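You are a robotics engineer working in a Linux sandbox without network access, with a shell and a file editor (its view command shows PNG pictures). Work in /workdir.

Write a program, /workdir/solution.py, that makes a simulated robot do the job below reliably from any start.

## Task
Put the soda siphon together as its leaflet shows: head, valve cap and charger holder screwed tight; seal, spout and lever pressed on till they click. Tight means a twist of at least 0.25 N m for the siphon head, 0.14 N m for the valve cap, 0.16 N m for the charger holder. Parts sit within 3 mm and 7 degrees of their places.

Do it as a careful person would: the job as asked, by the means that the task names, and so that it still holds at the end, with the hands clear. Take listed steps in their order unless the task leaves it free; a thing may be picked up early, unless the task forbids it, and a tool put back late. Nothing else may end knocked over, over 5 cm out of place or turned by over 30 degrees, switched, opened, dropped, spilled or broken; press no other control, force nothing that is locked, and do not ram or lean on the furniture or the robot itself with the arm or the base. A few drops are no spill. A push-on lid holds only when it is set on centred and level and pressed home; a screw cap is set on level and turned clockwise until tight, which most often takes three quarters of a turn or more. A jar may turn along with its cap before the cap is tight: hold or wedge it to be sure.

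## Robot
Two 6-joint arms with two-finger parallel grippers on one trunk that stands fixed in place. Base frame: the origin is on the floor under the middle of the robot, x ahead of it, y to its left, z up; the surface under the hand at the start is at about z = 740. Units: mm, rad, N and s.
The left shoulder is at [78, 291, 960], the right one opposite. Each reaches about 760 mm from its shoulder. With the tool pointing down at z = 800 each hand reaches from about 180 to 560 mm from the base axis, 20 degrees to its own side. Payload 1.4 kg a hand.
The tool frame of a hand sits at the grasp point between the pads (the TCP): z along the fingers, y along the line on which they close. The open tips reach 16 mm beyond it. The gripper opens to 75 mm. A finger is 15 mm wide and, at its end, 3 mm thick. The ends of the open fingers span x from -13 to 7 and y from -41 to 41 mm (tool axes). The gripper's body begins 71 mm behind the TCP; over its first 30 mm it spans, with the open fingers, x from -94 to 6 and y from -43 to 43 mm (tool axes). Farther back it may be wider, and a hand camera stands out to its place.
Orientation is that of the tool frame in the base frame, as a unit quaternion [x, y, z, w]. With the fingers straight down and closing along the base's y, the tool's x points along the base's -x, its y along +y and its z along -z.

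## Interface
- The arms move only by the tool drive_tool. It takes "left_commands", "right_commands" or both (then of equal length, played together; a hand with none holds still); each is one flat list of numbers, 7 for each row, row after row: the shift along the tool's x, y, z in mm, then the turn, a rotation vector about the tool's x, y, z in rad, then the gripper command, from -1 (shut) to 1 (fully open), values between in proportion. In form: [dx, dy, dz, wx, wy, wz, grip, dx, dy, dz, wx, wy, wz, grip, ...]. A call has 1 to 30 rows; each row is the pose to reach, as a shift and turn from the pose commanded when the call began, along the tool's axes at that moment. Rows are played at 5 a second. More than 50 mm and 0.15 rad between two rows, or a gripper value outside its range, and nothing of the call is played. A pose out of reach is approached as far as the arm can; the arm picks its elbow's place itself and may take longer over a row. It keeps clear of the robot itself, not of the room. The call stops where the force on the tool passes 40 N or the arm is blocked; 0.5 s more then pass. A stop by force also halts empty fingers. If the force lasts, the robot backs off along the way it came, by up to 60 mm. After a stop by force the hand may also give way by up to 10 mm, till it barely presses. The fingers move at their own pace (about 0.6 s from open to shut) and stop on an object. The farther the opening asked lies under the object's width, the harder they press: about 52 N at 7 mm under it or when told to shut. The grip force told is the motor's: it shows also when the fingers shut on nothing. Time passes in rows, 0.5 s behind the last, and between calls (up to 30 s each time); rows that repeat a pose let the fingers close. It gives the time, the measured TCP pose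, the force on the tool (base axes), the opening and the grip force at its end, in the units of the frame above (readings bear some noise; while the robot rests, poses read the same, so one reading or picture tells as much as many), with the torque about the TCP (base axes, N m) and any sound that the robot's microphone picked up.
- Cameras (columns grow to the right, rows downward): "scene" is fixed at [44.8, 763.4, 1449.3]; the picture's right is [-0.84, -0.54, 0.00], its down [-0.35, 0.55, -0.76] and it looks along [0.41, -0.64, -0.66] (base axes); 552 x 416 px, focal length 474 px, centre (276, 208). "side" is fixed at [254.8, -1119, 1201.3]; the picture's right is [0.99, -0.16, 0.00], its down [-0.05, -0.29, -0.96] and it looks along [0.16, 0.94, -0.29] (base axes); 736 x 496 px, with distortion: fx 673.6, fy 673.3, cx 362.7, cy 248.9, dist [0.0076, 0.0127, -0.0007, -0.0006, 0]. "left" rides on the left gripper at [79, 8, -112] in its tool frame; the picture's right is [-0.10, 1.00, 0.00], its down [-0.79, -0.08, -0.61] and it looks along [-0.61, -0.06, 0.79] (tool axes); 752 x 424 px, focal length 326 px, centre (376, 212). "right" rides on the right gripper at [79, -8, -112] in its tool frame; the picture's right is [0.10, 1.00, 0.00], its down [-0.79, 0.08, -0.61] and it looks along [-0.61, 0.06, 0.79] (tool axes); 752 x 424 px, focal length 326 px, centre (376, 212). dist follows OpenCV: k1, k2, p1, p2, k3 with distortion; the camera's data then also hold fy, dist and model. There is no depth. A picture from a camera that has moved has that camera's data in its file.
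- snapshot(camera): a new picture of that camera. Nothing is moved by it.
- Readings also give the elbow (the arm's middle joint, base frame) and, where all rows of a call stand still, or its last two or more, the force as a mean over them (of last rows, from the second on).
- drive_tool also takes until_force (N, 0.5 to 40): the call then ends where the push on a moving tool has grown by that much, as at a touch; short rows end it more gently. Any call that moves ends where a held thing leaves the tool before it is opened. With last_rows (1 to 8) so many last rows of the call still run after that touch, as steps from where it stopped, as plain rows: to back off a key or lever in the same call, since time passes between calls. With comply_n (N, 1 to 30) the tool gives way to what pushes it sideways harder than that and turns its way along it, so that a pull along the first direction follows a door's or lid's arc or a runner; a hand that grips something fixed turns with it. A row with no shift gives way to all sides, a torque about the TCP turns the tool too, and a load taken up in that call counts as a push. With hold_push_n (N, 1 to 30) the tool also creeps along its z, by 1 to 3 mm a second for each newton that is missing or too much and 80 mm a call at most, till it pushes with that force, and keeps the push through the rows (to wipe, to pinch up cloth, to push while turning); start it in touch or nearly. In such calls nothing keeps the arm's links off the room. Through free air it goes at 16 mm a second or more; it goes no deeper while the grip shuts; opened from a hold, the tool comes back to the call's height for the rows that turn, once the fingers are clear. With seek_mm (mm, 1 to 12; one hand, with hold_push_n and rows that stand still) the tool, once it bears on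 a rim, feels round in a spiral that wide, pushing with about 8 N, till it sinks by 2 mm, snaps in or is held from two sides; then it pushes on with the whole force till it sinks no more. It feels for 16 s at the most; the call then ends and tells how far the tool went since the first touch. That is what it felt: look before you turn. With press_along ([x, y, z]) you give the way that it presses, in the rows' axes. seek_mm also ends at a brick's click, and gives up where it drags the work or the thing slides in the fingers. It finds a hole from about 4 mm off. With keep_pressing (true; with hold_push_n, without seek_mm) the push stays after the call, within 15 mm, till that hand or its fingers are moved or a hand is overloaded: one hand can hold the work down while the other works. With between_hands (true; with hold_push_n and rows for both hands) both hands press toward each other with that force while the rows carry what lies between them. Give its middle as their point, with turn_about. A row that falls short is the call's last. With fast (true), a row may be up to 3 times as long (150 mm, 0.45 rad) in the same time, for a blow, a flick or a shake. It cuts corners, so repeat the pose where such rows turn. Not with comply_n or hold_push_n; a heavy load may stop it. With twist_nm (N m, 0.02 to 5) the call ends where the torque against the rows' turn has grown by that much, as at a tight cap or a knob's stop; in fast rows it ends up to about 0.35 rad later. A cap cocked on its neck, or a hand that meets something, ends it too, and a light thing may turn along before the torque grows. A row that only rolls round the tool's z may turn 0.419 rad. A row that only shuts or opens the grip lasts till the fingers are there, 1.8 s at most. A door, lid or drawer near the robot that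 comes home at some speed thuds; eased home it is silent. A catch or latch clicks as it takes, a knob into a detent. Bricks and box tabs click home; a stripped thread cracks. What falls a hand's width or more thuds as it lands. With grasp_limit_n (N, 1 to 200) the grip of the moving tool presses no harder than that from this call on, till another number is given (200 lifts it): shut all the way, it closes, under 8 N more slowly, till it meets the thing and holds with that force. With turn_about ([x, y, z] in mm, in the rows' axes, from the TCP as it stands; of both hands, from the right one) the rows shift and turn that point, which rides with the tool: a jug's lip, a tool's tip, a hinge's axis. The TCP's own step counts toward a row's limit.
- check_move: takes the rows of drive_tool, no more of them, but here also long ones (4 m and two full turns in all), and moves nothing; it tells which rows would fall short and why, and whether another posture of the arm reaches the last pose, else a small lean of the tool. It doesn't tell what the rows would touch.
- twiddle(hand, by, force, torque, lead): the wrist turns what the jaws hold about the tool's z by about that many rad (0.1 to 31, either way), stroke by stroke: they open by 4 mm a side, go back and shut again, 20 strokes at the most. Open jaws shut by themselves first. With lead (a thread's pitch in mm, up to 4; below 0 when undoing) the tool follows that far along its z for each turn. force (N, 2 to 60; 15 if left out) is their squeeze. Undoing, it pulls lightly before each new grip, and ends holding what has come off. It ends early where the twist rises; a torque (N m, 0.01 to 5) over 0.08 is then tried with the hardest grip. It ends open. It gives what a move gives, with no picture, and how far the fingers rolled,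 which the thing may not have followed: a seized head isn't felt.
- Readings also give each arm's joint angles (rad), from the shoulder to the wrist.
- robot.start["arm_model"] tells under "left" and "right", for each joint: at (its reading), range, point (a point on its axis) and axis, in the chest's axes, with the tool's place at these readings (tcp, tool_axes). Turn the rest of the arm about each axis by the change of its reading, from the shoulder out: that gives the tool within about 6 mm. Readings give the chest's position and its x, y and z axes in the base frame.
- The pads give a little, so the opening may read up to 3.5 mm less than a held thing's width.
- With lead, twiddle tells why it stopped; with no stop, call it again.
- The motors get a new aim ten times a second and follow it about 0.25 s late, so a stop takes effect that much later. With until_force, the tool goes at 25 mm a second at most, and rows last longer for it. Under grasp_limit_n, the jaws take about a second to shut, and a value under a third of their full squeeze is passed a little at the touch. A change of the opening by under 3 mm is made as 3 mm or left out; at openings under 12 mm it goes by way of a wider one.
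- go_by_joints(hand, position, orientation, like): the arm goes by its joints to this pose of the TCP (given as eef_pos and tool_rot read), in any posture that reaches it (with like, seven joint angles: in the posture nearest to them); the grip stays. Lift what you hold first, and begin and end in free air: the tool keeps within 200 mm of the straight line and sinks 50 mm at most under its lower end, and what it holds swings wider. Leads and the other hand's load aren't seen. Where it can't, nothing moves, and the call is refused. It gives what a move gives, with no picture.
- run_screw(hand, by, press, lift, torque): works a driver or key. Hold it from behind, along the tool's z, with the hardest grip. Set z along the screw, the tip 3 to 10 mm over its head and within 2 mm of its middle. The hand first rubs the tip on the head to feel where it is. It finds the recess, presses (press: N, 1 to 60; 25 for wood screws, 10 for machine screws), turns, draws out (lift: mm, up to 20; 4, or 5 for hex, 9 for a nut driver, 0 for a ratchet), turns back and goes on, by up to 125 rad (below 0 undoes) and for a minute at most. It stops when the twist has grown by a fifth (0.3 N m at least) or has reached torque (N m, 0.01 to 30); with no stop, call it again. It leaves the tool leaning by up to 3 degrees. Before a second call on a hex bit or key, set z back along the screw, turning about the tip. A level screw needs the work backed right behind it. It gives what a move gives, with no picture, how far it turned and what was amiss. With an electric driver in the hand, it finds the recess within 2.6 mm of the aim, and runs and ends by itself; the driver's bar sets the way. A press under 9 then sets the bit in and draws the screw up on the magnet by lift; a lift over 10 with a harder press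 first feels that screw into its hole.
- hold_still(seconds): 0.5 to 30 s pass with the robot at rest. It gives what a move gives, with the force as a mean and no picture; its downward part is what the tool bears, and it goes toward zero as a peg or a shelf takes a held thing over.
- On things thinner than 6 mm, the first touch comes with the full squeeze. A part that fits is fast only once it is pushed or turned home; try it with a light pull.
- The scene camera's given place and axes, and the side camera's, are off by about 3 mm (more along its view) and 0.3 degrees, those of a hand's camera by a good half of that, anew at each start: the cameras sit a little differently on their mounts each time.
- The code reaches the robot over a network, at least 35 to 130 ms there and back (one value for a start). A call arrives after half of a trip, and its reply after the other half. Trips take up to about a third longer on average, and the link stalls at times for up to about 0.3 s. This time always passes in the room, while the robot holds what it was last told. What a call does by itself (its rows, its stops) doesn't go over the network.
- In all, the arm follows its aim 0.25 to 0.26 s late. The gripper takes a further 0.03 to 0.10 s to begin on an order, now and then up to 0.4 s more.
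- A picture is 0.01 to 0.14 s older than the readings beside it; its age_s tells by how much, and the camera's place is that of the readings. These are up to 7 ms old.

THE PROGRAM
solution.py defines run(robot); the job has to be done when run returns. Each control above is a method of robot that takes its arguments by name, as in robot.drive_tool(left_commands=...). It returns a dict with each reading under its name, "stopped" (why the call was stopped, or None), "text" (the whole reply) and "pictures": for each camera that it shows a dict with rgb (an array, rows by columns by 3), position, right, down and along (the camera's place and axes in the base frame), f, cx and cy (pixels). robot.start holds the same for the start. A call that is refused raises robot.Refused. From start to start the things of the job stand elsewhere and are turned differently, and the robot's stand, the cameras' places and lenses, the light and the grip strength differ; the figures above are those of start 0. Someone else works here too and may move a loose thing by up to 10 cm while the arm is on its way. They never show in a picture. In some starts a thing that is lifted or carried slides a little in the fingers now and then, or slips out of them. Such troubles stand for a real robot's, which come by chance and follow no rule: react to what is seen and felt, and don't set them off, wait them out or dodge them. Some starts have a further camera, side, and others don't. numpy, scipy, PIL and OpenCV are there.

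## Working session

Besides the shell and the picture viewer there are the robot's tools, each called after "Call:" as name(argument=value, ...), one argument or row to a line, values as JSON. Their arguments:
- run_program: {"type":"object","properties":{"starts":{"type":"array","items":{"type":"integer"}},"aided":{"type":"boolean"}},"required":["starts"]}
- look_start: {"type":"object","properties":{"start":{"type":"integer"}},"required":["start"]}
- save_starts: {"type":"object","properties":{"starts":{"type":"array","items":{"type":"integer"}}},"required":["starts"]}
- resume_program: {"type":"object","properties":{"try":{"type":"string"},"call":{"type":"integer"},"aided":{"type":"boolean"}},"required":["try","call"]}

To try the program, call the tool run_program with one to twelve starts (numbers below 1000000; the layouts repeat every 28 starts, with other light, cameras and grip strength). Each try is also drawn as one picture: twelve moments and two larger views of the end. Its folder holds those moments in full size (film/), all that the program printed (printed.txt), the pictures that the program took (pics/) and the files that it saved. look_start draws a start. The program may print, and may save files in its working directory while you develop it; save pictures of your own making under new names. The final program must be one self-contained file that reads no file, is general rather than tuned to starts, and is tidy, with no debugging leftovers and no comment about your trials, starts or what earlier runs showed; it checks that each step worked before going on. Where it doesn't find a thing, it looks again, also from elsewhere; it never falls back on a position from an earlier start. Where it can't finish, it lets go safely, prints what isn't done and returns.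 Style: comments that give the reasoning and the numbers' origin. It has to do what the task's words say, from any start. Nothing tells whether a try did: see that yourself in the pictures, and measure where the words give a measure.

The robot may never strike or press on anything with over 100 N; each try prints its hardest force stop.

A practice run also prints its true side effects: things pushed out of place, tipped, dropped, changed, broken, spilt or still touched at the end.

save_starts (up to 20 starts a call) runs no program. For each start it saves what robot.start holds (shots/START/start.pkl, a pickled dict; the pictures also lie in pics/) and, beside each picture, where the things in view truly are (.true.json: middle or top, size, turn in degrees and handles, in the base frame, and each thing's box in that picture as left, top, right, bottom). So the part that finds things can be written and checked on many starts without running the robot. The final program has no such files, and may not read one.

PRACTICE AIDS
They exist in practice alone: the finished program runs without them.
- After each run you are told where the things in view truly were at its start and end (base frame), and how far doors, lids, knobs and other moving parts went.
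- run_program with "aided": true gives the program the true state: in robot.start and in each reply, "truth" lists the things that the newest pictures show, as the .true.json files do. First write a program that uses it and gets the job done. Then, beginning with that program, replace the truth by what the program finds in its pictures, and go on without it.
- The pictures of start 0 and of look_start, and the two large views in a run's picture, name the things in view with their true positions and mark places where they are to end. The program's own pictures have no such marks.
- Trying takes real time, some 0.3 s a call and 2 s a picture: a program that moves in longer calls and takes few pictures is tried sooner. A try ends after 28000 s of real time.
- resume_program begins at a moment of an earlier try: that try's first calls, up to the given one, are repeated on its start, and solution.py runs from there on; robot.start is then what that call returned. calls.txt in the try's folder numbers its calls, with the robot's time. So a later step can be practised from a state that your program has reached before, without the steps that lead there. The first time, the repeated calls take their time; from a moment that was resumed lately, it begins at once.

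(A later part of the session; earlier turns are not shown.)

```bash
cd /workdir; cat src/a_geometry.py src/b_parts.py
```

```text
import math

import cv2
import numpy as np
from scipy.optimize import linear_sum_assignment
from scipy.spatial import ConvexHull


# ---------------------------------------------------------------------------
# Poses: 4 x 4 matrices, in mm
# ---------------------------------------------------------------------------

UP = np.array([0.0, 0.0, 1.0])
TABLE = 740.0  # height of the table, from the task


def unit(v):
    return v / np.linalg.norm(v, axis=-1, keepdims=True)


def rot(vector):
    """Rotation matrix of a rotation vector."""
    return cv2.Rodrigues(np.asarray(vector, float))[0]


def rotvec(R):
    return cv2.Rodrigues(np.ascontiguousarray(R[:3, :3]))[0].ravel()


def pose(p=(0, 0, 0), R=None):
    T = np.eye(4)
    T[:3, 3] = p
    if R is not None:
        T[:3, :3] = R[:3, :3]
    return T


def turn(axis, degrees):
    """A turn about the x, y or z axis, as a pose."""
    c, s = math.cos(math.radians(degrees)), math.sin(math.radians(degrees))
    i, j = {"x": (1, 2), "y": (2, 0), "z": (0, 1)}[axis]
    T = np.eye(4)
    T[i, i], T[i, j], T[j, i], T[j, j] = c, -s, s, c
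    return T


def shift(x=0.0, y=0.0, z=0.0):
    return pose((x, y, z))


def inv(T):
    return pose(-T[:3, :3].T @ T[:3, 3], T[:3, :3].T)


def apply(T, points):
    return np.asarray(points, float) @ T[:3, :3].T + T[:3, 3]


def nudge(T, d):
    """T shifted by d[:3] and turned about its own origin by d[3:], in the outer axes."""
    return pose(T[:3, 3] + d[:3], rot(d[3:]) @ T[:3, :3])


def gap(A, B):
    """The six numbers d for which nudge(A, d) is B."""
    return np.r_[B[:3, 3] - A[:3, 3], rotvec(B[:3, :3] @ A[:3, :3].T)]


def adjoint(T):
    """Carries a twist (shift, turn) given in the frame T to one about the outer origin."""
    (x, y, z), R = T[:3, 3], T[:3, :3]
    A = np.zeros((6, 6))
    A[:3, :3] = A[3:, 3:] = R
    A[:3, 3:] = np.array([[0, -z, y], [z, 0, -x], [-y, x, 0]]) @ R
    return A


def moved(T, twist):
    """T moved by a twist given in its own frame."""
    return T @ pose(twist[:3], rot(twist[3:]))


def blend(A, B, share):
    return nudge(A, gap(A, B) * share)


def angle(u, v):
    """Degrees between two directions."""
    return math.degrees(math.atan2(np.linalg.norm(np.cross(u, v)), np.dot(u, v)))


def swing(u, v):
    """The least rotation that takes direction u to direction v."""
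    axis = np.cross(u, v)
    if np.linalg.norm(axis) < 1e-9:
        axis = np.cross(u, (0.6, 0.8, 0.0) if abs(u[2]) > 0.5 else UP)
    return rot(unit(axis) * math.radians(angle(u, v)))


def heading(v):
    return math.degrees(math.atan2(v[1], v[0]))


def wrap(degrees):
    return (degrees + 180) % 360 - 180


# ---------------------------------------------------------------------------
# Shapes: unions of turned profiles and convex blocks
# ---------------------------------------------------------------------------

class Lathe:
    """A profile of (radius, height) corners turned about an axis; it runs from below, outward, up."""

    def __init__(self, colour, profile, at=(0, 0, 0), axis=UP, creases=True):
        self.colour, self.profile = colour, np.array(profile, float)
        self.frame = pose(at, swing(UP, unit(np.array(axis, float))))
        step = np.diff(self.profile, axis=0)
        slope = np.arctan2(step[:, 1], step[:, 0])
        bend = np.abs(wrap(np.degrees(slope - np.roll(slope, 1))))
        # Corners that bend by under 50 degrees are shaded smoothly and show only in the outline.
        self.rings = [(*c, step[i - 1], step[i], creases and bend[i] > 50)
                      for i, c in enumerate(self.profile[:-1]) if c[0] > 0]

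    def cast(self, eye, rays):
        """Distance along each ray to the first of the cone faces."""
        eye = (eye - self.frame[:3, 3]) @ self.frame[:3, :3]
        rays = rays @ self.frame[:3, :3]
        (r0, z0), (dr, dz) = self.profile[:-1].T, np.diff(self.profile, axis=0).T
        oo, od, rise = eye[:2] @ eye[:2], (rays[:, :2] @ eye[:2])[:, None], rays[:, 2:]
        dd = 1 - rise ** 2
        a, b = dz * r0 + dr * (eye[2] - z0), dr * rise
        best = np.full(len(rays), np.inf)
        with np.errstate(invalid="ignore", divide="ignore"):
            root = np.abs(dz) * np.sqrt(dz ** 2 * (od ** 2 - dd * oo) + dd * a * a - 2 * a * b * od + b * b * oo)
            for sign in (-1, 1):
                t = (a * b - dz ** 2 * od + sign * root) / (dz ** 2 * dd - b * b)
                r, z = np.sqrt(oo + t * (2 * od + t * dd)) - r0, eye[2] + t * rise - z0
                along = (r * dr + z * dz) / (dr ** 2 + dz ** 2)
                hit = (t > 0) & (along >= 0) & (along <= 1) & (np.abs(r * dz - z * dr) < 0.01)
                best = np.minimum(best, np.where(hit, t, np.inf).min(axis=1))
        return best

    def edges(self, eye, step):
        """Points and tangents of the rings and of the outline as seen from the eye."""
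        eye = (eye - self.frame[:3, 3]) @ self.frame[:3, :3]
        found = [np.zeros((6, 0))]
        for r, z, before, after, crease in self.rings:
            count = min(max(int(2 * np.pi * r / step), 8), 72)
            a = np.arange(count) * (2 * np.pi / count)
            c, s = np.cos(a), np.sin(a)
            out, up = eye[0] * c + eye[1] * s - r, eye[2] - z
            outline = (before[1] * out - before[0] * up) * (after[1] * out - after[0] * up) < 0
            found.append(np.array([r * c, r * s, 0 * a + z, -s, c, 0 * a])[:, outline | crease])
        for (r0, z0), (dr, dz) in zip(self.profile, np.diff(self.profile, axis=0)):
            reach, a, length = dz * math.hypot(eye[0], eye[1]), dz * r0 + dr * (eye[2] - z0), math.hypot(dr, dz)
            if reach > abs(a):
                count = min(max(int(length / step), 1), 40)
                share = (np.arange(count) + 0.5) / count
                for sign in (-1, 1):
                    at = math.atan2(eye[1], eye[0]) + sign * math.acos(a / reach)
                    c, s, r, one = math.cos(at), math.sin(at), r0 + share * dr, np.full(count, 1 / length)
                    found.append(np.array([r * c, r * s, z0 + share * dz, dr * c * one, dr * s * one, dz * one]))
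        found = np.hstack(found).T
        return apply(self.frame, found[:, :3]), found[:, 3:] @ self.frame[:3, :3].T

    def skin(self, step):
        """Points all over the surface, at most a step apart."""
        points = []
        for a, b in zip(self.profile, self.profile[1:]):
            for r, z in np.linspace(a, b, int(np.linalg.norm(b - a) / step) + 1, endpoint=False):
                at = np.linspace(0, 2 * np.pi, int(2 * np.pi * r / step) + 3, endpoint=False)
                points.append(np.c_[r * np.cos(at), r * np.sin(at), 0 * at + z])
        return apply(self.frame, np.vstack(points))


class Block:
    """The convex hull of some corners."""

    def __init__(self, colour, corners):
        hull = ConvexHull(np.array(corners, float))
        self.colour, self.corners, self.facets = colour, hull.points, hull.simplices
        self.planes = np.unique(hull.equations.round(5), axis=0)
        sides = [(hull.points[np.delete(facet, k)], hull.equations[[i, j]])
                 for i, facet in enumerate(hull.simplices) for k, j in enumerate(hull.neighbors[i])
                 if i < j and hull.equations[i, :3] @ hull.equations[j, :3] < 0.9999]
        self.ends, self.faces = (np.array(column) for column in zip(*sides))

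    def cast(self, eye, rays):
        facing = rays @ self.planes[:, :3].T
        with np.errstate(invalid="ignore", divide="ignore"):
            t = -(self.planes @ np.r_[eye, 1]) / facing
        enter, leave = np.where(facing < 0, t, 0).max(axis=1), np.where(facing >= 0, t, np.inf).min(axis=1)
        return np.where((enter > 0) & (enter <= leave), enter, np.inf)

    def edges(self, eye, step):
        outline = (self.faces[..., :3] @ eye + self.faces[..., 3]).prod(axis=1) < 0
        sharp = self.faces[..., :3].prod(axis=1).sum(axis=1) < 0.6
        starts, ways = self.ends[:, 0], self.ends[:, 1] - self.ends[:, 0]
        counts = np.minimum(np.linalg.norm(ways, axis=1) / step, 40).astype(int) * (outline | sharp)
        side = np.repeat(np.arange(len(counts)), counts)
        share = (np.arange(len(side)) - (np.cumsum(counts) - counts)[side] + 0.5) / counts[side]
        return starts[side] + share[:, None] * ways[side], unit(ways[side])

    def skin(self, step):
        points = []
        for a, b, c in self.corners[self.facets]:
            n = int(max(np.linalg.norm(b - a), np.linalg.norm(c - a), np.linalg.norm(c - b)) / step) + 1
            i, j = np.triu_indices(n + 1)
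            points.append(a + i[:, None] / n * (b - a) + (n - j)[:, None] / n * (c - a))
        return np.vstack(points)

    def distance(self, points):
        """A lower bound of each point's distance from the block; below zero inside it."""
        return (points @ self.planes[:, :3].T + self.planes[:, 3]).max(axis=1)


def box(colour, x, y, z):
    return Block(colour, [(a, b, c) for a in x for b in y for c in z])


def ring(colour, inner, outer, low, high, at=(0, 0, 0)):
    return Lathe(colour, [(inner, low), (outer, low), (outer, high), (inner, high)] + [(inner, low)] * int(inner > 0), at)


def thinned(points, step):
    """One point of each cell of a grid."""
    return points[np.unique(np.floor(points / step), axis=0, return_index=True)[1]]


class Shape:
    def __init__(self, *solids, step=5.0):
        self.solids = solids
        points = np.vstack([s.skin(step) for s in solids])
        self.skin = np.vstack([thinned(points, step * 0.7), thinned(points[ConvexHull(points).vertices], step * 0.4)])
        self.middle = (points.min(axis=0) + points.max(axis=0)) / 2
        self.radius = np.linalg.norm(self.skin - self.middle, axis=1).max() + 1

    def cast(self, T, eye, rays):
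        """For rays from the eye to this shape at pose T: the distance to it, and its colour there."""
        eye, rays = (eye - T[:3, 3]) @ T[:3, :3], rays @ T[:3, :3]
        depth, colour = np.full(len(rays), np.inf), np.zeros(len(rays), int)
        to = self.middle - eye
        near = np.flatnonzero(to @ to - np.maximum(rays @ to, 0) ** 2 < self.radius ** 2)
        if len(near):
            t = np.array([s.cast(eye, rays[near]) for s in self.solids])
            depth[near] = t.min(axis=0)
            colour[near] = np.array([s.colour for s in self.solids])[t.argmin(axis=0)] * np.isfinite(depth[near])
        return depth, colour

    def edges(self, T, eye, step):
        """Edge points and tangents in the shape's own frame, hidden ones included."""
        found = [s.edges((eye - T[:3, 3]) @ T[:3, :3], step) for s in self.solids]
        return np.vstack([p for p, _ in found]), np.vstack([t for _, t in found])


def cast(bodies, eye, rays):
    """Distance and colour of the nearest of some (shape, pose) bodies along each ray."""
    depth, colour = np.full(len(rays), np.inf), np.zeros(len(rays), int)
    for shape, T in bodies:
        d, c = shape.cast(T, eye, rays)
        colour = np.where(d < depth, c, colour)
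        depth = np.minimum(d, depth)
    return depth, colour


# ---------------------------------------------------------------------------
# The parts. Each is drawn upright as it is fitted, its origin at the middle of its lower end.
# Sizes (mm) were measured by fitting these outlines to close pictures from several sides.
# ---------------------------------------------------------------------------

NOTHING, BLUE, RED, ORANGE, YELLOW, BRASS, GREEN, BLACK, WHITE, SLATE, METAL, WOOD, PAPER, ROBOT = range(14)


def tube(colour, radius, a, b):
    """A round rod from a to b."""
    length = math.dist(a, b)
    return Lathe(colour, [(0, 0), (radius, 0), (radius, length), (0, length)], a, np.subtract(b, a), creases=False)


def head_arm(degrees, length, half_width, rounding):
    """One of the three flat arms of the head, with rounded corners at its end."""
    plan = [(10, half_width)] + [(length - rounding * (1 - math.cos(a)), half_width - rounding * (1 - math.sin(a)))
                                 for a in np.radians([0, 30, 60, 90])]
    corners = [(x, side * y, z) for x, y in plan for side in (-1, 1) for z in (27.2, 37.95)]
    return Block(GREEN, apply(turn("z", degrees), corners))


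def head_pin(at):
    return Lathe(BRASS, [(0, 38), (3.8, 38), (3.8, 47.5), (2.8, 50), (0, 50)], at)


INLET, SPOUT_PIN, LEVER_PIN = (51.2, 0, 0), (-37.9, 0, 0), (0, 32.5, 0)
SPOUT_PATH = [(0, 0, 20), (0, 0, 26.2), (4.9, 0, 31.8), (29, 0, 32.6), (47, 0, 7.9)]

SHAPES = {
    "bottle": Shape(ring(BLACK, 0, 44.5, 0, 12),
                    Lathe(METAL, [(0, 1), (43.3, 1), (43.3, 129.6), (38.5, 142.8), (29, 153), (16.9, 158),
                                  (16.9, 185), (12.6, 185), (12.6, 140), (0, 140)]), step=8),
    "collar": Shape(ring(BLUE, 18.6, 28, 0, 9)),
    "sleeve": Shape(Lathe(WHITE, [(8.8, 0), (12.3, 0), (12.3, 55.9), (17.4, 55.9), (17.4, 59), (8.8, 59), (8.8, 0)])),
    "riser": Shape(Lathe(YELLOW, [(0, 0), (3.9, 0), (3.9, 158), (8.2, 169.7), (15.8, 169.7), (15.8, 172.9),
                                  (4, 172.9), (4, 180), (0, 180)])),
    "gasket": Shape(ring(RED, 5.8, 17, 0, 6)),
    "head": Shape(Lathe(GREEN, [(0, 26), (18, 26), (18, 0), (23.2, 0), (23.2, 38), (0, 38)]),
                  ring(BRASS, 6.7, 11.2, 38, 62), ring(BRASS, 9.9, 13.4, 38, 47.2, INLET),
                  head_pin(SPOUT_PIN), head_pin(LEVER_PIN),
                  head_arm(0, 64.3, 13.9, 7), head_arm(180, 48.6, 11.3, 5), head_arm(90, 40.7, 8.6, 6), step=4),
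    "piston": Shape(Lathe(BRASS, [(0, 0), (6.3, 0), (6.3, 6.7), (2.4, 6.7), (2.4, 33), (1.8, 36), (0, 36)]), step=3),
    "spring": Shape(ring(METAL, 4.5, 5.8, 0, 13), step=3),
    "cap": Shape(Lathe(BLACK, [(12, 0), (16, 0), (16, 15), (3.3, 15), (3.3, 12.5), (12, 12.5), (12, 0)]), step=4),
    "spout": Shape(Lathe(METAL, [(0, 14), (4, 14), (4, 0), (7.7, 0), (7.7, 20), (0, 20)]),
                   *[tube(METAL, 4.2, a, b) for a, b in zip(SPOUT_PATH, SPOUT_PATH[1:])], step=4),
    "seal": Shape(ring(ORANGE, 4.3, 9.5, 0, 9.7), step=3),
    "charger": Shape(Lathe(SLATE, [(0, 0), (4.3, 0), (4.3, 9.6), (8.8, 17.5), (8.8, 55.6), (7.1, 61.2), (4, 64),
                                   (0, 64)]), step=4),
    "holder": Shape(Lathe(GREEN, [(0, 69), (11.2, 68.9), (11.2, 12), (14.2, 11.9), (14.2, 0), (17.3, 0), (17.3, 12.3),
                                  (14.8, 12.4), (14.8, 68), (10, 73), (0, 73)])),
    "lever": Shape(Lathe(BLACK, [(0, 14), (4, 14), (4, 0), (7.9, 0), (7.9, 44), (0, 44)]),
                   Block(BLACK, [(x, side * w, z + rise) for x, w, rise in ((0, 6.8, 0), (73, 10.1, 1.6), (77, 6.1, 1.6))
                                 for side in (-1, 1) for z in (37.5, 43.7)]), step=4),
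    # Not parts, but in the way: the draining block, and the A3 leaflet that leans back by 27 degrees.
    "block": Shape(box(WOOD, (-90, 90), (-28, 28), (0, 38)), step=8),
    "leaflet": Shape(Block(PAPER, [(x + d, y, z) for x, z in ((0, 0), (134, 265)) for d in (0, 2) for y in (-210, 210)]),
                     step=14),
}

ROUND = set(SHAPES) - {"head", "spout", "lever", "block", "leaflet"}

# How each may rest on the table, as its turn about its x axis; the usual way first. The odd angles
# are those of a part lying on its wide end and its narrow one.
RESTS = {
    "bottle": [0], "collar": [0], "sleeve": [0, 84.8, 180], "riser": [86], "gasket": [0], "head": [0],
    "piston": [0, 98.4], "spring": [0, 90], "cap": [0, 180, 90], "spout": [92, -92], "seal": [0, 90],
    "charger": [0, 90], "holder": [92.6, 0], "lever": [90, -90], "block": [0], "leaflet": [0],
}


def resting(name, tilt, x, y, degrees):
    """The pose of a thing on the table with its middle over (x, y)."""
    T = turn("z", degrees) @ turn("x", tilt)
    middle = apply(T, SHAPES[name].middle)
    return shift(x - middle[0], y - middle[1], TABLE - apply(T, SHAPES[name].skin)[:, 2].min()) @ T
```

```bash
cd /workdir; cat src/c_arm.py src/d_belief.py
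```

```text
# ---------------------------------------------------------------------------
# The arms. Link lengths and joint ranges are those of robot.start["arm_model"].
# ---------------------------------------------------------------------------

SIDE = {"left": 1, "right": -1}
OTHER = {"left": "right", "right": "left"}
UPPER_ARM, FOREARM, FOREARM_BEND, WRIST = 264.0, math.hypot(245, 60), math.atan2(60, 245), 74.0
WRIST_TO_TCP = np.array([44.0, 0.0, 166.3])
JOINT_LOW = np.array([-2.583, -1.536, 0.035, -1.536, 0.035, -2.059])
JOINT_HIGH = np.array([3.019, 2.059, 3.054, 1.536, 3.107, 2.059])
DOWN = np.diag([-1.0, 1.0, -1.0, 1.0])  # fingers straight down, camera on the robot's side
OPEN = 75.0


def shoulder(hand):
    return np.array([60.0, 300.0 * SIDE[hand], 960.0])


def chain(hand, q):
    """The tool's pose, and a point and the axis of each joint."""
    side = SIDE[hand]
    q1, q2, q3, q4, q5, q6 = np.degrees(q)
    one = pose(shoulder(hand)) @ turn("z", -side * q1)
    two = one @ shift(x=20) @ turn("y", q2)
    three = two @ shift(z=UPPER_ARM) @ turn("y", q3 - 90)
    four = three @ shift(245, 0, 60) @ turn("y", q4 - 90)
    five = four @ shift(z=-WRIST) @ turn("x", side * (q5 - 90))
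    points = np.array([T[:3, 3] for T in (one, two, three, four, five, five)])
    axes = np.array([-side * UP, one[:3, 1], one[:3, 1], one[:3, 1], side * four[:3, 0], side * five[:3, 2]])
    return five @ turn("z", side * q6) @ DOWN @ pose(WRIST_TO_TCP), points, axes


def joints(hand, T):
    """The joint angles for a tool pose, and how far (rad) they are from a limit; below zero out of reach."""
    side = SIDE[hand]
    x, y, z = T[:3, 3] - T[:3, :3] @ WRIST_TO_TCP - shoulder(hand)
    bearing = math.atan2(y, x)
    M = turn("z", -math.degrees(bearing)) @ T @ DOWN
    pitch, lean = math.atan2(M[0, 2], M[2, 2]), math.asin(min(max(-M[1, 2], -1), 1))
    out, up = math.hypot(x, y) - 20 + WRIST * math.sin(pitch), z + WRIST * math.cos(pitch)
    cosine = (out ** 2 + up ** 2 - UPPER_ARM ** 2 - FOREARM ** 2) / (2 * UPPER_ARM * FOREARM)
    elbow = math.acos(min(max(cosine, -1), 1))
    q2 = math.atan2(out, up) - math.atan2(FOREARM * math.sin(elbow), UPPER_ARM + FOREARM * math.cos(elbow))
    q3 = elbow + FOREARM_BEND
    q = np.array([-side * bearing, q2, q3, pitch - q2 - q3 + math.pi, math.pi / 2 + side * lean,
                  side * math.atan2(M[1, 0], M[1, 1])])
    return q, min((q - JOINT_LOW).min(), (JOINT_HIGH - q).min(), elbow / 2 if cosine < 1 else 1 - cosine)


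def error_terms(hand, q):
    """The ways in which the tool may truly lie off its reading: twists about the base origin, one sigma each.

    The sizes come from comparing pictures with readings in many postures: every joint has an offset
    of 1 to 2 degrees and a smaller share that grows with its angle, the wrist sags under the
    gripper, and the shoulder may sit up to a centimetre off.
    """
    T, points, axes = chain(hand, q)
    spins = np.c_[np.cross(points, axes), axes]
    swung = q - (0, 0.5, 1.5, 0.8, 1.57, 0)
    weight = np.cross(apply(T, (-30, 0, -100)) - points, -UP) / 100
    sag = (weight * axes).sum(axis=1)
    factors = [np.array([0.01, 0.012, 0.02, 0.03, 0.03, 0.03]), 0.008 * np.sin(swung), 0.008 * (1 - np.cos(swung)),
               0.002 * np.sin(2 * swung), sag * (0, 0.001, 0.003, 0.008, 0.015, 0.015)]
    terms = [spins * f[:, None] for f in factors]
    terms.append(adjoint(pose(shoulder(hand))).T * np.array([7, 2, 2, 0.003, 0.01, 0.003])[:, None])
    terms.append(adjoint(T).T * np.array([1, 1, 1, 0.002, 0.002, 0.002])[:, None])
    return np.vstack(terms).T


def camera_mount(hand):
    """Where the hand's camera sits in the tool frame, from the task."""
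    s = SIDE[hand]
    right, along = unit(np.array([-0.0965 * s, 0.9953, 0.0008 * s])), unit(np.array([-0.6096, -0.0598 * s, 0.7905]))
    down = unit(np.cross(along, right))
    return pose((79.3, 8 * s, -112.2), np.c_[np.cross(down, along), down, along])


# A finger's sections as (z, x of its back, thickness), measured in pictures; its front lies at x = 6.
FINGER_SECTIONS = [(16, -3.4, 1.9), (8.8, -11.7, 3.8), (-12.3, -26.6, 7.5), (-38, -43.9, 18.3), (-54, -64, 25),
                   (-71, -94, 25)]


def finger_blocks(side):
    def section(z, back, thick):
        return [(6, 0, z), (6, side * thick, z), (back, 0, z), (back, side * min(thick, 3), z)]
    return [Block(ROBOT, section(*a) + section(*b)) for a, b in zip(FINGER_SECTIONS, FINGER_SECTIONS[1:])]


def palm_blocks(hand):
    """The gripper's body, its motor and wrist, and the camera on its stalk."""
    eye = camera_mount(hand)
    return [box(ROBOT, (-94, 8), (-56, 56), (-104, -66)), box(ROBOT, (-82, -6), (-38, 38), (-200, -104)),
            box(ROBOT, (-6, 70), (-16, 16), (-150, -120)),
            Block(ROBOT, apply(eye, box(ROBOT, (-22, 22), (-22, 22), (-26, -1)).corners))]


FINGERS = {side: Shape(*finger_blocks(side), step=4) for side in (-1, 1)}
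FINGERTIPS = {side: Shape(*finger_blocks(side)[:3]) for side in (-1, 1)}
PALMS = {hand: Shape(*palm_blocks(hand), step=12) for hand in SIDE}


def gripper(hand, T, opening):
    """The (shape, pose) bodies of a hand."""
    return [(FINGERS[side], T @ shift(y=side * opening / 2)) for side in (-1, 1)] + [(PALMS[hand], T)]


# ---------------------------------------------------------------------------
# What is known: one Kalman filter over the errors of both arms and the poses of all things
# ---------------------------------------------------------------------------

def sigmas(mm, degrees):
    """Six standard deviations of a twist, from one or three each for shift and turn."""
    return np.r_[np.broadcast_to(mm, 3), np.radians(np.broadcast_to(degrees, 3))]


# What error_terms leaves unexplained: about half a millimetre, alike in postures within half a radian.
DRIFT, DRIFT_SPAN = sigmas(0.5, 0.12), 0.6


class Belief:
    """A tree of frames. Each hangs on a parent (None is the table) and has six error states, a twist in itself.

    Every picture ties a camera to the things it shows, so the arms' errors are learnt as the job goes
    on, and the pose of a held part against its seat ends up far better known than either alone.
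    """

    def __init__(self):
        self.parent, self.local, self.index = {}, {}, {}
        self.read, self.q, self.terms, self.errors = {}, {}, {}, {}
        self.P = np.zeros((0, 0))
        for hand in SIDE:
            count = error_terms(hand, JOINT_LOW).shape[1]
            self.errors[hand] = np.zeros(count)
            self.reserve(hand + " arm", np.eye(count))
            self.add(hand, hand + " arm", pose(), np.diag(DRIFT ** 2))
            self.add(hand + " eye", hand, camera_mount(hand), np.diag(sigmas(1.7, 0.2) ** 2))

    def reserve(self, name, spread):
        if name not in self.index:
            self.index[name] = slice(len(self.P), len(self.P) + len(spread))
            self.P = np.pad(self.P, (0, len(spread)))
        own = self.index[name]
        self.P[own, :] = self.P[:, own] = 0
        self.P[own, own] = spread

    def add(self, name, parent, local, spread):
        self.parent[name], self.local[name] = parent, local
        self.reserve(name, spread)

    def forget(self, name):
        self.parent.pop(name, None)

    def things(self):
        return [name for name in self.parent if name in SHAPES]

    def root(self, name):
        """The hand that carries a thing, or the lowest thing of its stack."""
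        while name not in SIDE and self.parent[name]:
            name = self.parent[name]
        return name

    def note(self, hand, T, q):
        """Takes in a reading of an arm."""
        if hand in self.q:
            keep, own = math.exp(-np.linalg.norm(q - self.q[hand]) / DRIFT_SPAN), self.index[hand]
            self.local[hand] = blend(pose(), self.local[hand], keep)
            self.P[own, :] *= keep
            self.P[:, own] *= keep
            self.P[own, own] += np.diag(DRIFT ** 2) * (1 - keep ** 2)
        self.read[hand], self.q[hand], self.terms[hand] = T, q, error_terms(hand, q)

    def corrected(self, hand, T, terms):
        shift_, turn_ = np.split(terms @ self.errors[hand], 2)
        return nudge(T, np.r_[shift_ + np.cross(turn_, T[:3, 3]), turn_])

    def reading_for(self, hand, goal):
        """What the arm will read when its tool truly is at the goal."""
        T = goal
        for _ in range(3):
            true = self.corrected(hand, T, error_terms(hand, joints(hand, T)[0])) @ self.local[hand]
            T = nudge(T, gap(true, goal))
        return T

    def pose(self, name):
        if name is None:
            return pose()
        if name.endswith(" arm"):
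            hand = name.split()[0]
            return self.corrected(hand, self.read[hand], self.terms[hand])
        return self.pose(self.parent[name]) @ self.local[name]

    def jacobian(self, name):
        """From the error states to the frame's twist about the base origin."""
        J = np.zeros((6, len(self.P)))
        while name and not name.endswith(" arm"):
            J[:, self.index[name]] = adjoint(self.pose(name))
            name = self.parent[name]
        if name:
            J[:, self.index[name]] = self.terms[name.split()[0]]
        return J

    def relative(self, name, other, frame=None):
        """From the error states to a frame's twist against another, told in the given frame or its own."""
        return adjoint(inv(self.pose(name) if frame is None else frame)) @ (self.jacobian(name) - self.jacobian(other))

    def spread(self, name, other, frame=None):
        H = self.relative(name, other, frame)
        return H @ self.P @ H.T

    def learn(self, H, information, pull):
        """Takes in a measurement of H times the errors, given as its information matrix and vector."""
        PH = self.P @ H.T
        gain = PH @ np.linalg.inv(np.eye(len(H)) + information @ H @ PH)
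        self.P -= gain @ information @ PH.T
        self.P = (self.P + self.P.T) / 2
        change = gain @ pull
        for name in self.parent:
            self.local[name] = moved(self.local[name], change[self.index[name]])
        for hand in SIDE:
            self.errors[hand] += change[self.index[hand + " arm"]]

    def loosen(self, name, noise, frame=None):
        """Admits that a frame may have moved, by six sigmas told in the given frame or its own."""
        A = np.eye(6) if frame is None else adjoint(inv(self.pose(name)) @ frame)
        self.P[self.index[name], self.index[name]] += A @ np.diag(noise ** 2) @ A.T

    def hang(self, name, parent, T, frame, kept, noise):
        """Hangs a thing on a new parent at pose T. Its errors along the kept axes of a frame stay, the others end."""
        rows = adjoint(inv(T) @ frame) @ np.diag(kept) @ self.relative(name, parent, frame)
        own, across = self.index[name], rows @ self.P
        itself = across @ rows.T
        self.P[own, :], self.P[:, own] = across, across.T
        self.P[own, own] = itself
        self.parent[name], self.local[name] = parent, inv(self.pose(parent)) @ T
        self.loosen(name, noise, frame)
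```

```bash
cd /workdir; cat src/e_pictures.py src/f_sight.py
```

```text
# ---------------------------------------------------------------------------
# Pictures: colours, and fitting a shape's edges to them
# ---------------------------------------------------------------------------

# Ranges of hue (degrees), saturation and brightness, with the table taken as white of brightness 1.
# They hold some 90 % of each colour's pixels in ten lightings. Metal and white have no colour to go by.
COLOURS = {
    BLUE: ((208, 232), (0.38, 1), (0.2, 9)), RED: ((-10, 12), (0.45, 1), (0.35, 9)),
    ORANGE: ((14, 34), (0.48, 1), (0.38, 9)), BRASS: ((30, 70), (0.35, 1), (0.15, 1.25)),
    YELLOW: ((38, 62), (0.38, 1), (0.45, 9)), WOOD: ((26, 46), (0.28, 0.7), (0.4, 9)),
    GREEN: ((120, 178), (0.22, 1), (0.12, 9)), BLACK: ((-60, 300), (0, 0.35), (0, 0.58)),
    SLATE: ((180, 240), (0.07, 0.4), (0.3, 1.15)),
}


def sample(image, uv):
    uv = uv.astype(np.float32)
    return cv2.remap(image, uv[..., 0], uv[..., 1], cv2.INTER_LINEAR, borderMode=cv2.BORDER_REPLICATE)


class Picture:
    def __init__(self, data, T):
        self.rgb, self.T = data["rgb"], T
        self.focus, self.centre = data["f"], np.array([data["cx"], data["cy"]]) - 0.5
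        self.size = np.array(self.rgb.shape[1::-1])
        self.smooth = cv2.GaussianBlur(self.rgb.astype(np.float32), (0, 0), 0.6)
        # Edge strength (saturating) times the cosine and sine of twice the edge's direction: summed along
        # an outline it is high for the right edges and averages out in clutter. Hue counts more than brightness.
        grey = self.smooth.mean(axis=2, keepdims=True)
        mixed = grey + 2 * (self.smooth - grey)
        du, dv = cv2.Sobel(mixed, cv2.CV_32F, 1, 0) / 8, cv2.Sobel(mixed, cv2.CV_32F, 0, 1) / 8
        uu, vv, uv = (du * du).mean(axis=2), (dv * dv).mean(axis=2), (du * dv).mean(axis=2)
        weak = (0.025 * (cv2.blur(grey, (7, 7)) + 30)) ** 2
        self.directions = cv2.GaussianBlur(np.dstack([uu - vv, 2 * uv]) / (uu + vv + weak)[..., None], (0, 0), 0.8)
        self.steep = uu + vv > weak
        self.colours, self.lit, self.pale, self.bare = {}, None, None, None

    def balance(self, white):
        """Sorts the pixels by colour, given that of the table."""
        hsv = cv2.cvtColor(self.smooth / np.float32(white), cv2.COLOR_RGB2HSV)
        hsv[..., 0] = (hsv[..., 0] + 60) % 360 - 60
        self.lit = hsv[..., 2] > 0.55
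        # In a shadow wider than any part, brightness counts against that of the shaded table.
        hsv[..., 2] /= np.clip(cv2.morphologyEx(hsv[..., 2], cv2.MORPH_CLOSE, np.ones((91, 91))), 0.15, 1)
        for colour, ranges in COLOURS.items():
            self.colours[colour] = cv2.inRange(hsv, *np.array(ranges, float).T.copy()).astype(np.float32) / 255
        self.pale = (hsv[..., 1] < 0.22) & (hsv[..., 2] > 0.4)
        self.bare = self.pale & ~self.steep

    @property
    def eye(self):
        return self.T[:3, 3]

    def project(self, points):
        seen = (points - self.eye) @ self.T[:3, :3]
        return self.centre + self.focus * seen[..., :2] / np.maximum(seen[..., 2:], 1)

    def rays(self, uv):
        return unit(np.c_[(uv - self.centre) / self.focus, np.ones(len(uv))]) @ self.T[:3, :3].T

    def inside(self, uv, margin=3):
        return ((uv > margin) & (uv < self.size - 1 - margin)).all(axis=-1)

    def on_plane(self, uv, height):
        """Where pixels meet a level plane; far away if they look above it."""
        rays = self.rays(uv)
        return self.eye + rays * (height - self.eye[2]) / np.minimum(rays[:, 2:], -1e-3)

    def motion(self, T, points):
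        """How the pixels of a body's points move with a twist in its frame: points x 2 x 6."""
        to_eye = inv(self.T) @ T
        seen = apply(to_eye, points)
        along = (np.eye(3)[:2] - (seen[:, :2] / seen[:, 2:])[..., None] * UP) @ to_eye[:3, :3]
        along *= self.focus / seen[:, 2:, None]
        return np.concatenate([along, np.cross(points[:, None], along)], axis=2)

    def find_edges(self, uv, normals, reach):
        """For each point the way along its normal to the likeliest edge within reach, and a weight."""
        steps = np.arange(-reach - 1, reach + 1.01, 0.5)
        line = uv[:, None] + steps[:, None] * normals[:, None]
        profile = sum(sample(self.smooth, line + k * normals[:, None, ::-1] * (-1, 1)) for k in (-1, 0, 1)) / 3
        change = profile[:, 2:] - profile[:, :-2]
        strength = np.sqrt(change.mean(axis=2) ** 2 + 4 * change.var(axis=2)) / (profile.mean(axis=(1, 2))[:, None] + 30)
        before, at, after, steps = strength[:, :-2], strength[:, 1:-1], strength[:, 2:], steps[2:-2]
        score = np.sqrt(at) * np.exp(-(steps / reach) ** 2) * ((at > before) & (at >= after))
        best = np.arange(len(uv)), score.argmax(axis=1)
        way = steps[best[1]] + 0.25 * (before - after)[best] / np.minimum((before - 2 * at + after)[best], -1e-6)
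        weight = np.clip((at[best] - 0.012) / 0.04, 0, 1) * (score[best] > 0)
        return np.where(weight > 0, way, 0), weight


class Outline:
    """The edges of a body that a picture should show, with the body's colour to either side of each."""

    def __init__(self, picture, shape, T, others):
        pixel = max(np.linalg.norm(apply(T, shape.middle) - picture.eye), 60) / picture.focus
        points, tangents = shape.edges(T, picture.eye, max(2.5 * pixel, shape.radius / 25))
        world = apply(T, points)
        uv = picture.project(world)
        ahead = picture.project(world + 0.1 * tangents @ T[:3, :3].T) - uv
        normals = unit(ahead[:, ::-1] * (-1, 1) + 1e-12)
        keep = picture.inside(uv) & (np.linalg.norm(ahead, axis=1) > 0.02 / pixel)
        points, uv, normals, far = points[keep], uv[keep], normals[keep], np.linalg.norm(world[keep] - picture.eye, axis=1)
        rays = picture.rays(np.vstack([uv, uv - 1.5 * normals, uv + 1.5 * normals, uv - 4 * normals, uv + 4 * normals]))
        depth, colour = (a.reshape(3, -1) for a in shape.cast(T, picture.eye, rays[:3 * len(uv)]))
        behind, _ = cast(others, picture.eye, rays)
        behind = behind.reshape(5, -1)
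        own = depth[0] > far - 0.3
        # Where two solids meet flush there is no edge, and the gripper's creases aren't modelled.
        with np.errstate(invalid="ignore"):
            flush = (colour[1] == colour[2]) & ((np.abs(depth[1] + depth[2] - 2 * far) < 0.4 * pixel) | (colour[1] == ROBOT))
        own &= ~flush & (colour[1:].max(axis=0) > 0)
        keep = own & (behind.min(axis=0) > far - 1.5)
        self.shown = keep.sum() / max(own.sum(), 1) * len(uv) / max(len(world), 1)
        self.points, self.uv, self.normals = points[keep], uv[keep], normals[keep]
        self.sides = (colour[1:] * (depth[1:] < behind[1:3])).T[keep]
        self.outward = (self.sides[:, 0] > 0) * 1.0 - (self.sides[:, 1] > 0)
        self.weight = np.where(self.sides[:, 0] == self.sides[:, 1], 0.5, 1.0)

    def __len__(self):
        return len(self.points)


def agreement(picture, outline, uv, reach):
    """Edge and colour agreement (each up to 1) of an outline at these pixels, for all shifts within reach."""
    def summed(image, at, weights):
        at = np.round(at).astype(int)
        low, span = at.min(axis=0), 2 * reach + 1
        patch = cv2.warpAffine(image, np.c_[np.eye(2), reach - low], tuple((np.ptp(at, axis=0) + span).tolist()),
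                               flags=cv2.INTER_NEAREST)
        u, v = (at - low).T
        windows = np.lib.stride_tricks.sliding_window_view(patch, (span, span), axis=(0, 1))[v, u]
        return np.tensordot(weights.astype(np.float32), windows, weights.ndim)

    (nu, nv), share = outline.normals.T, outline.weight / outline.weight.sum()
    edges = summed(picture.directions, uv, np.c_[nu * nu - nv * nv, 2 * nu * nv] * share[:, None])
    colours = np.zeros_like(edges)
    beside = uv[:, None] + outline.normals[:, None] * np.array([-1.5, 1.5])[:, None]
    for colour in set(outline.sides.ravel()) & set(picture.colours):
        within = outline.sides == colour
        without = ~within & within[:, ::-1]
        weights = (within - without * within.sum() / max(without.sum(), 1)) / np.count_nonzero(outline.sides)
        colours += summed(picture.colours[colour], (beside + without[..., None] * (beside - uv[:, None]))[within | without],
                          weights[within | without])
    return edges, colours


class Fit:
    """The pose near T at which a shape best matches a picture, given the spread of its twist against the camera."""

    def __init__(self, picture, shape, T, spread, others):
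        self.picture, self.shape, self.start, self.others = picture, shape, T, others
        values, vectors = np.linalg.eigh(spread)
        self.root = vectors * np.sqrt(np.maximum(values, 1e-12))
        self.T, self.off, self.edges, self.colour = T, np.zeros(6), 0.0, 0.0
        self.tinted = all(solid.colour in COLOURS for solid in shape.solids)
        self.outline = Outline(picture, shape, T, others)
        if len(self.outline) >= 8:
            self.search()
            self.refine()

    def at(self, off):
        """The pose for an offset told in sigmas."""
        return moved(self.start, self.root @ off)

    def search(self):
        """Tries all likely shifts in the picture, for a few of the likely turns and sizes."""
        motion = self.picture.motion(self.start, self.outline.points) @ self.root
        slide = motion.mean(axis=0)
        _, sizes, ways = np.linalg.svd(slide)
        reach = int(min(3 * sizes[0] + 1, 70))
        _, bends, modes = np.linalg.svd((motion @ ways[2:].T).reshape(-1, 4) / math.sqrt(len(motion)), full_matrices=False)
        counts = np.minimum((bends[:2] * 1.2).astype(int), (6, 2))
        to_off = slide.T @ np.linalg.inv(slide @ slide.T + 0.1 * np.eye(2))
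        offs = np.dstack(np.mgrid[-reach:reach + 1, -reach:reach + 1][::-1]) @ to_off.T
        best = -np.inf
        for steps in np.ndindex(*(2 * counts + 1)):
            bend = (steps - counts) / (counts + 0.5) * 2.7 @ modes[:2] @ ways[2:]
            uv = self.picture.project(apply(self.at(bend), self.outline.points))
            score = sum(agreement(self.picture, self.outline, uv, reach)) - 0.012 * ((offs + bend) ** 2).sum(axis=2)
            if score.max() > best:
                best, self.off = score.max(), bend + offs[np.unravel_index(score.argmax(), score.shape)]

    def refine(self):
        """Robust least squares on the edges nearby. Leaves the measurement as information and pull."""
        picture, nuisance = self.picture, np.zeros(3)
        for step, reach in enumerate((3.5, 3, 2.5, 2, 1.5, 1.5)):
            self.T = self.at(self.off)
            if step in (0, 3):
                self.outline = outline = Outline(picture, self.shape, self.T, self.others)
                if len(outline) < 8:
                    return
            # Blur and light widen an outline by some 0.25 px and shift it by some 0.1 px, all its points alike.
            extra = np.c_[0.25 * outline.outward, 0.1 * outline.normals]
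            uv = picture.project(apply(self.T, outline.points)) + outline.normals * (extra @ nuisance)[:, None]
            way, found = picture.find_edges(uv, outline.normals, reach)
            # Neighbouring points err alike, so an outline counts as 40 points of 0.3 px at the most.
            weight = outline.weight * found / (1 + (2.5 * way / reach) ** 2) ** 2 * min(1, 40 / len(uv)) / 0.3 ** 2
            J = np.c_[(picture.motion(self.T, outline.points) * outline.normals[..., None]).sum(axis=1), extra]
            A = J.T @ (J * weight[:, None])
            b = J.T @ (weight * way) + A @ np.r_[self.root @ self.off, nuisance]
            out = A[:6, 6:] @ np.linalg.inv(A[6:, 6:] + np.eye(3))
            self.information, self.pull = A[:6, :6] - out @ A[6:, :6], b[:6] - out @ b[6:]
            self.off = np.linalg.solve(self.root.T @ self.information @ self.root + np.eye(6), self.root.T @ self.pull)
            nuisance = np.linalg.solve(A[6:, 6:] + np.eye(3), b[6:] - A[6:, :6] @ self.root @ self.off)
        self.T = self.at(self.off)
        self.edges = np.average(found * (np.abs(way) < 0.9), weights=outline.weight)
        self.colour = float(agreement(picture, outline, uv, 0)[1][0, 0])

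    def apart(self):
        """The share of bare table just outside the outline."""
        outline = self.outline
        around = (outline.uv + 4 * outline.normals * outline.outward[:, None])[outline.outward != 0]
        around = around[np.isinf(self.shape.cast(self.T, self.picture.eye, self.picture.rays(around))[0])]
        u, v = np.clip(around, 0, self.picture.size - 1).astype(int).T
        return self.picture.bare[v, u].sum() / max(len(u), 1)


# ---------------------------------------------------------------------------
# Finding things on the table and following them
# ---------------------------------------------------------------------------

# The colour that leads to each thing (None: any small patch of edges). Things are sought in this order,
# the unmistakable ones first, so that they are accounted for when the plain ones are sought.
CUES = {"head": GREEN, "collar": BLUE, "gasket": RED, "block": WOOD, "riser": YELLOW, "holder": GREEN,
        "leaflet": PAPER, "bottle": BLACK, "seal": ORANGE, "cap": BLACK, "lever": BLACK, "piston": BRASS,
        "sleeve": None, "charger": SLATE, "spout": None, "spring": None}


def level_frame(name, T):
    """The base's axes at a thing's middle."""
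    return pose(apply(T, SHAPES[name].middle))


def resting_spread(name, T, mm, degrees):
    """The spread of a thing that may have slid and turned on the table."""
    flat = abs(T[2, 2]) > 0.99
    A = adjoint(inv(T) @ level_frame(name, T))
    return A @ np.diag(sigmas((mm, mm, 0.05 if flat else 0.5), (*[0.05 if flat else 1.5] * 2, degrees)) ** 2) @ A.T


class Sight(Belief):
    def __init__(self):
        super().__init__()
        self.opening = dict.fromkeys(SIDE, OPEN)
        self.whites = {hand: [] for hand in SIDE}

    def bodies(self, *but):
        return ([(SHAPES[name], self.pose(name)) for name in self.things() if name not in but]
                + [body for hand in SIDE for body in gripper(hand, self.pose(hand), self.opening[hand])])

    def state(self):
        return {hand: (self.read[hand], self.q[hand], self.opening[hand]) for hand in SIDE}

    def restore(self, state):
        for hand, (T, q, self.opening[hand]) in state.items():
            self.note(hand, T, q)

    def develop(self, hand, data):
        """A picture with the state of the arms it was taken in."""
        picture = Picture(data, self.pose(hand + " eye"))
        picture.hand, picture.state = hand, self.state()
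        uv = np.mgrid[4:picture.size[0]:12, 4:picture.size[1]:12].reshape(2, -1).T
        # The table is the bright, nearly grey surface within reach.
        rgb, far = picture.smooth[uv[:, 1], uv[:, 0]], np.linalg.norm(picture.on_plane(uv, TABLE)[:, :2], axis=1)
        grey = rgb[(far < 720) & (rgb.min(axis=1) > 0.7 * rgb.max(axis=1)) & (rgb.max(axis=1) > 100)]
        if len(grey) > 150 or not self.whites[hand]:
            self.whites[hand].append(np.median(grey if len(grey) else rgb, axis=0))
        picture.balance(np.median(self.whites[hand], axis=0))
        return picture

    def recall(self, picture):
        """Goes back to the moment of a picture; gives the name of its camera."""
        self.restore(picture.state)
        picture.T = self.pose(picture.hand + " eye")
        return picture.hand + " eye"

    def see_fingers(self, picture):
        """Learns how the camera sits on its hand."""
        for side in (-1, 1):
            eye, hand = self.recall(picture), picture.hand
            T = self.pose(hand) @ shift(y=side * self.opening[hand] / 2)
            H = self.relative(hand, eye, T)
            fit = Fit(picture, FINGERTIPS[side], T, H @ self.P @ H.T, [])
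            if fit.edges > 0.6:
                self.learn(H, fit.information / 4, fit.pull / 4)

    def see(self, picture, names):
        """Learns from the named things in a picture. Tells of each in view whether it was where it should be."""
        seen = {}
        for name in [name for name in CUES if name in names and name in self.parent]:
            H = self.relative(name, self.recall(picture))
            fit = Fit(picture, SHAPES[name], self.pose(name), H @ self.P @ H.T, self.bodies(name))
            if fit.edges > 0.5 and fit.outline.shown > 0.2 and fit.off @ fit.off < 30 and (fit.colour > 0.2 or not fit.tinted):
                self.learn(H, fit.information, fit.pull)
                seen[name] = True
            elif fit.outline.shown > 0.6 and len(fit.outline) >= 16:
                seen[name] = False
        return seen

    def leads(self, picture, name):
        """Places on the table that are worth a try for a thing, each with how far off it may be."""
        if name == "leaflet":
            busy = cv2.blur((picture.steep & picture.pale & picture.lit).astype(np.float32), (61, 61))
            v, u = np.nonzero(busy > 0.27)
            if len(u) < 3000:
                return []
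            at = picture.on_plane(np.array([[np.median(u), np.median(v)]]), TABLE + SHAPES[name].middle[2])[0, :2]
            return [(at + (0, side), 45) for side in (-110, 0, 110)]
        shape, cue = SHAPES[name], CUES[name]
        mask = picture.colours[cue] > 0 if cue else picture.steep
        v, u = np.nonzero(mask[::2, ::2])
        x, y, _ = picture.on_plane(2 * np.c_[u, v], TABLE + 10).T
        u, v = (a[(x > 130) & (x < 900) & (np.abs(y) < 720)] for a in (u, v))
        free = np.isinf(cast(self.bodies(name), picture.eye, picture.rays(2 * np.c_[u, v]))[0])
        mask = np.zeros(mask[::2, ::2].shape, np.uint8)
        mask[v[free], u[free]] = 1
        _, _, boxes, middles = cv2.connectedComponentsWithStats(cv2.dilate(mask, np.ones((2, 2), np.uint8)))
        leads = []
        for (left, top, width, height, area), uv in zip(boxes[1:], 2 * middles[1:] - 1):
            around = picture.bare[max(2 * top - 8, 0):2 * (top + height) + 6, max(2 * left - 8, 0):2 * (left + width) + 6]
            rim = np.r_[around[0], around[-1], around[:, 0], around[:, -1]].mean()
            size = 44 if name == "bottle" else shape.radius
            at = picture.on_plane(uv[None], TABLE + (6 if name == "bottle" else min(shape.middle[2], 15)))[0]
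            across = 2 * math.hypot(width, height) * np.linalg.norm(at - picture.eye) / picture.focus
            if area >= 7 and rim > 0.3 and 0.6 * size < across < 4.5 * size + 10:
                leads.append((at[:2], 0.35 * size + 2))
        return leads

    def guesses(self, picture, name):
        """The poses of a thing that one picture suggests."""
        self.recall(picture)
        shape, others, fits = SHAPES[name], self.bodies(name), []
        for at, doubt in self.leads(picture, name):
            tried = []
            for tilt in RESTS[name]:
                fixed = name in ROUND and tilt % 180 == 0
                turns = range(-60, 61, 10) if name == "leaflet" else range(0, 360, 10 if shape.radius > 60 else 20)
                for degrees in [0] if fixed else turns:
                    T = resting(name, tilt, *at, degrees)
                    outline = Outline(picture, shape, T, others if shape.radius > 90 else [])
                    if len(outline) >= 8 and outline.shown > 0.4:
                        reach = int(2 * doubt * picture.focus / np.linalg.norm(T[:3, 3] - picture.eye))
                        tried.append((sum(agreement(picture, outline, outline.uv, min(reach, 70))).max(), T))
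            for score, T in sorted(tried, key=lambda entry: -entry[0])[:2]:
                if score > 0.25:
                    fits.append(Fit(picture, shape, T, resting_spread(name, T, doubt, 7), others))
        fits = [fit for fit in fits if fit.edges > 0.5 and fit.outline.shown > 0.4]
        return [fit.T for fit in sorted(fits, key=lambda fit: -self.evidence(name, fit))[:2] if self.evidence(name, fit) > 0]

    def evidence(self, name, fit):
        """How much a fit speaks for (above zero) or against a thing being there."""
        if len(fit.outline) < 8:
            return 0.0
        apart = 1 if name in ("leaflet", "bottle") else min(fit.apart() / 0.6, 1)
        colour = min(fit.colour / 0.4, 1) if fit.tinted else 1
        return (fit.edges * apart * max(colour, 0) - 0.45) * fit.outline.shown

    def find(self, names, pictures):
        """Seeks things in some pictures, and keeps for each the guess that all of them support best."""
        now = self.state()
        for name in [name for name in CUES if name in names]:
            self.forget(name)
            best, found = 0.15, None
            for source in pictures:
                for T in self.guesses(source, name):
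                    if found is not None and np.abs(gap(T, found) / sigmas(3, 5)).max() < 1:
                        continue
                    spread, total = resting_spread(name, T, 3, 3) + self.spread(self.recall(source), None, T), 0
                    for picture in pictures:
                        doubt = spread + self.spread(self.recall(picture), None, T)
                        total += self.evidence(name, Fit(picture, SHAPES[name], T, doubt, self.bodies()))
                    if total > best:
                        best, found, first = total, T, source
                if best > 1:
                    break
            if found is not None:
                self.add(name, None, found, resting_spread(name, found, 12, 4))
                for picture in sorted(pictures, key=lambda picture: picture is not first):
                    self.see(picture, [name])
        self.restore(now)
```

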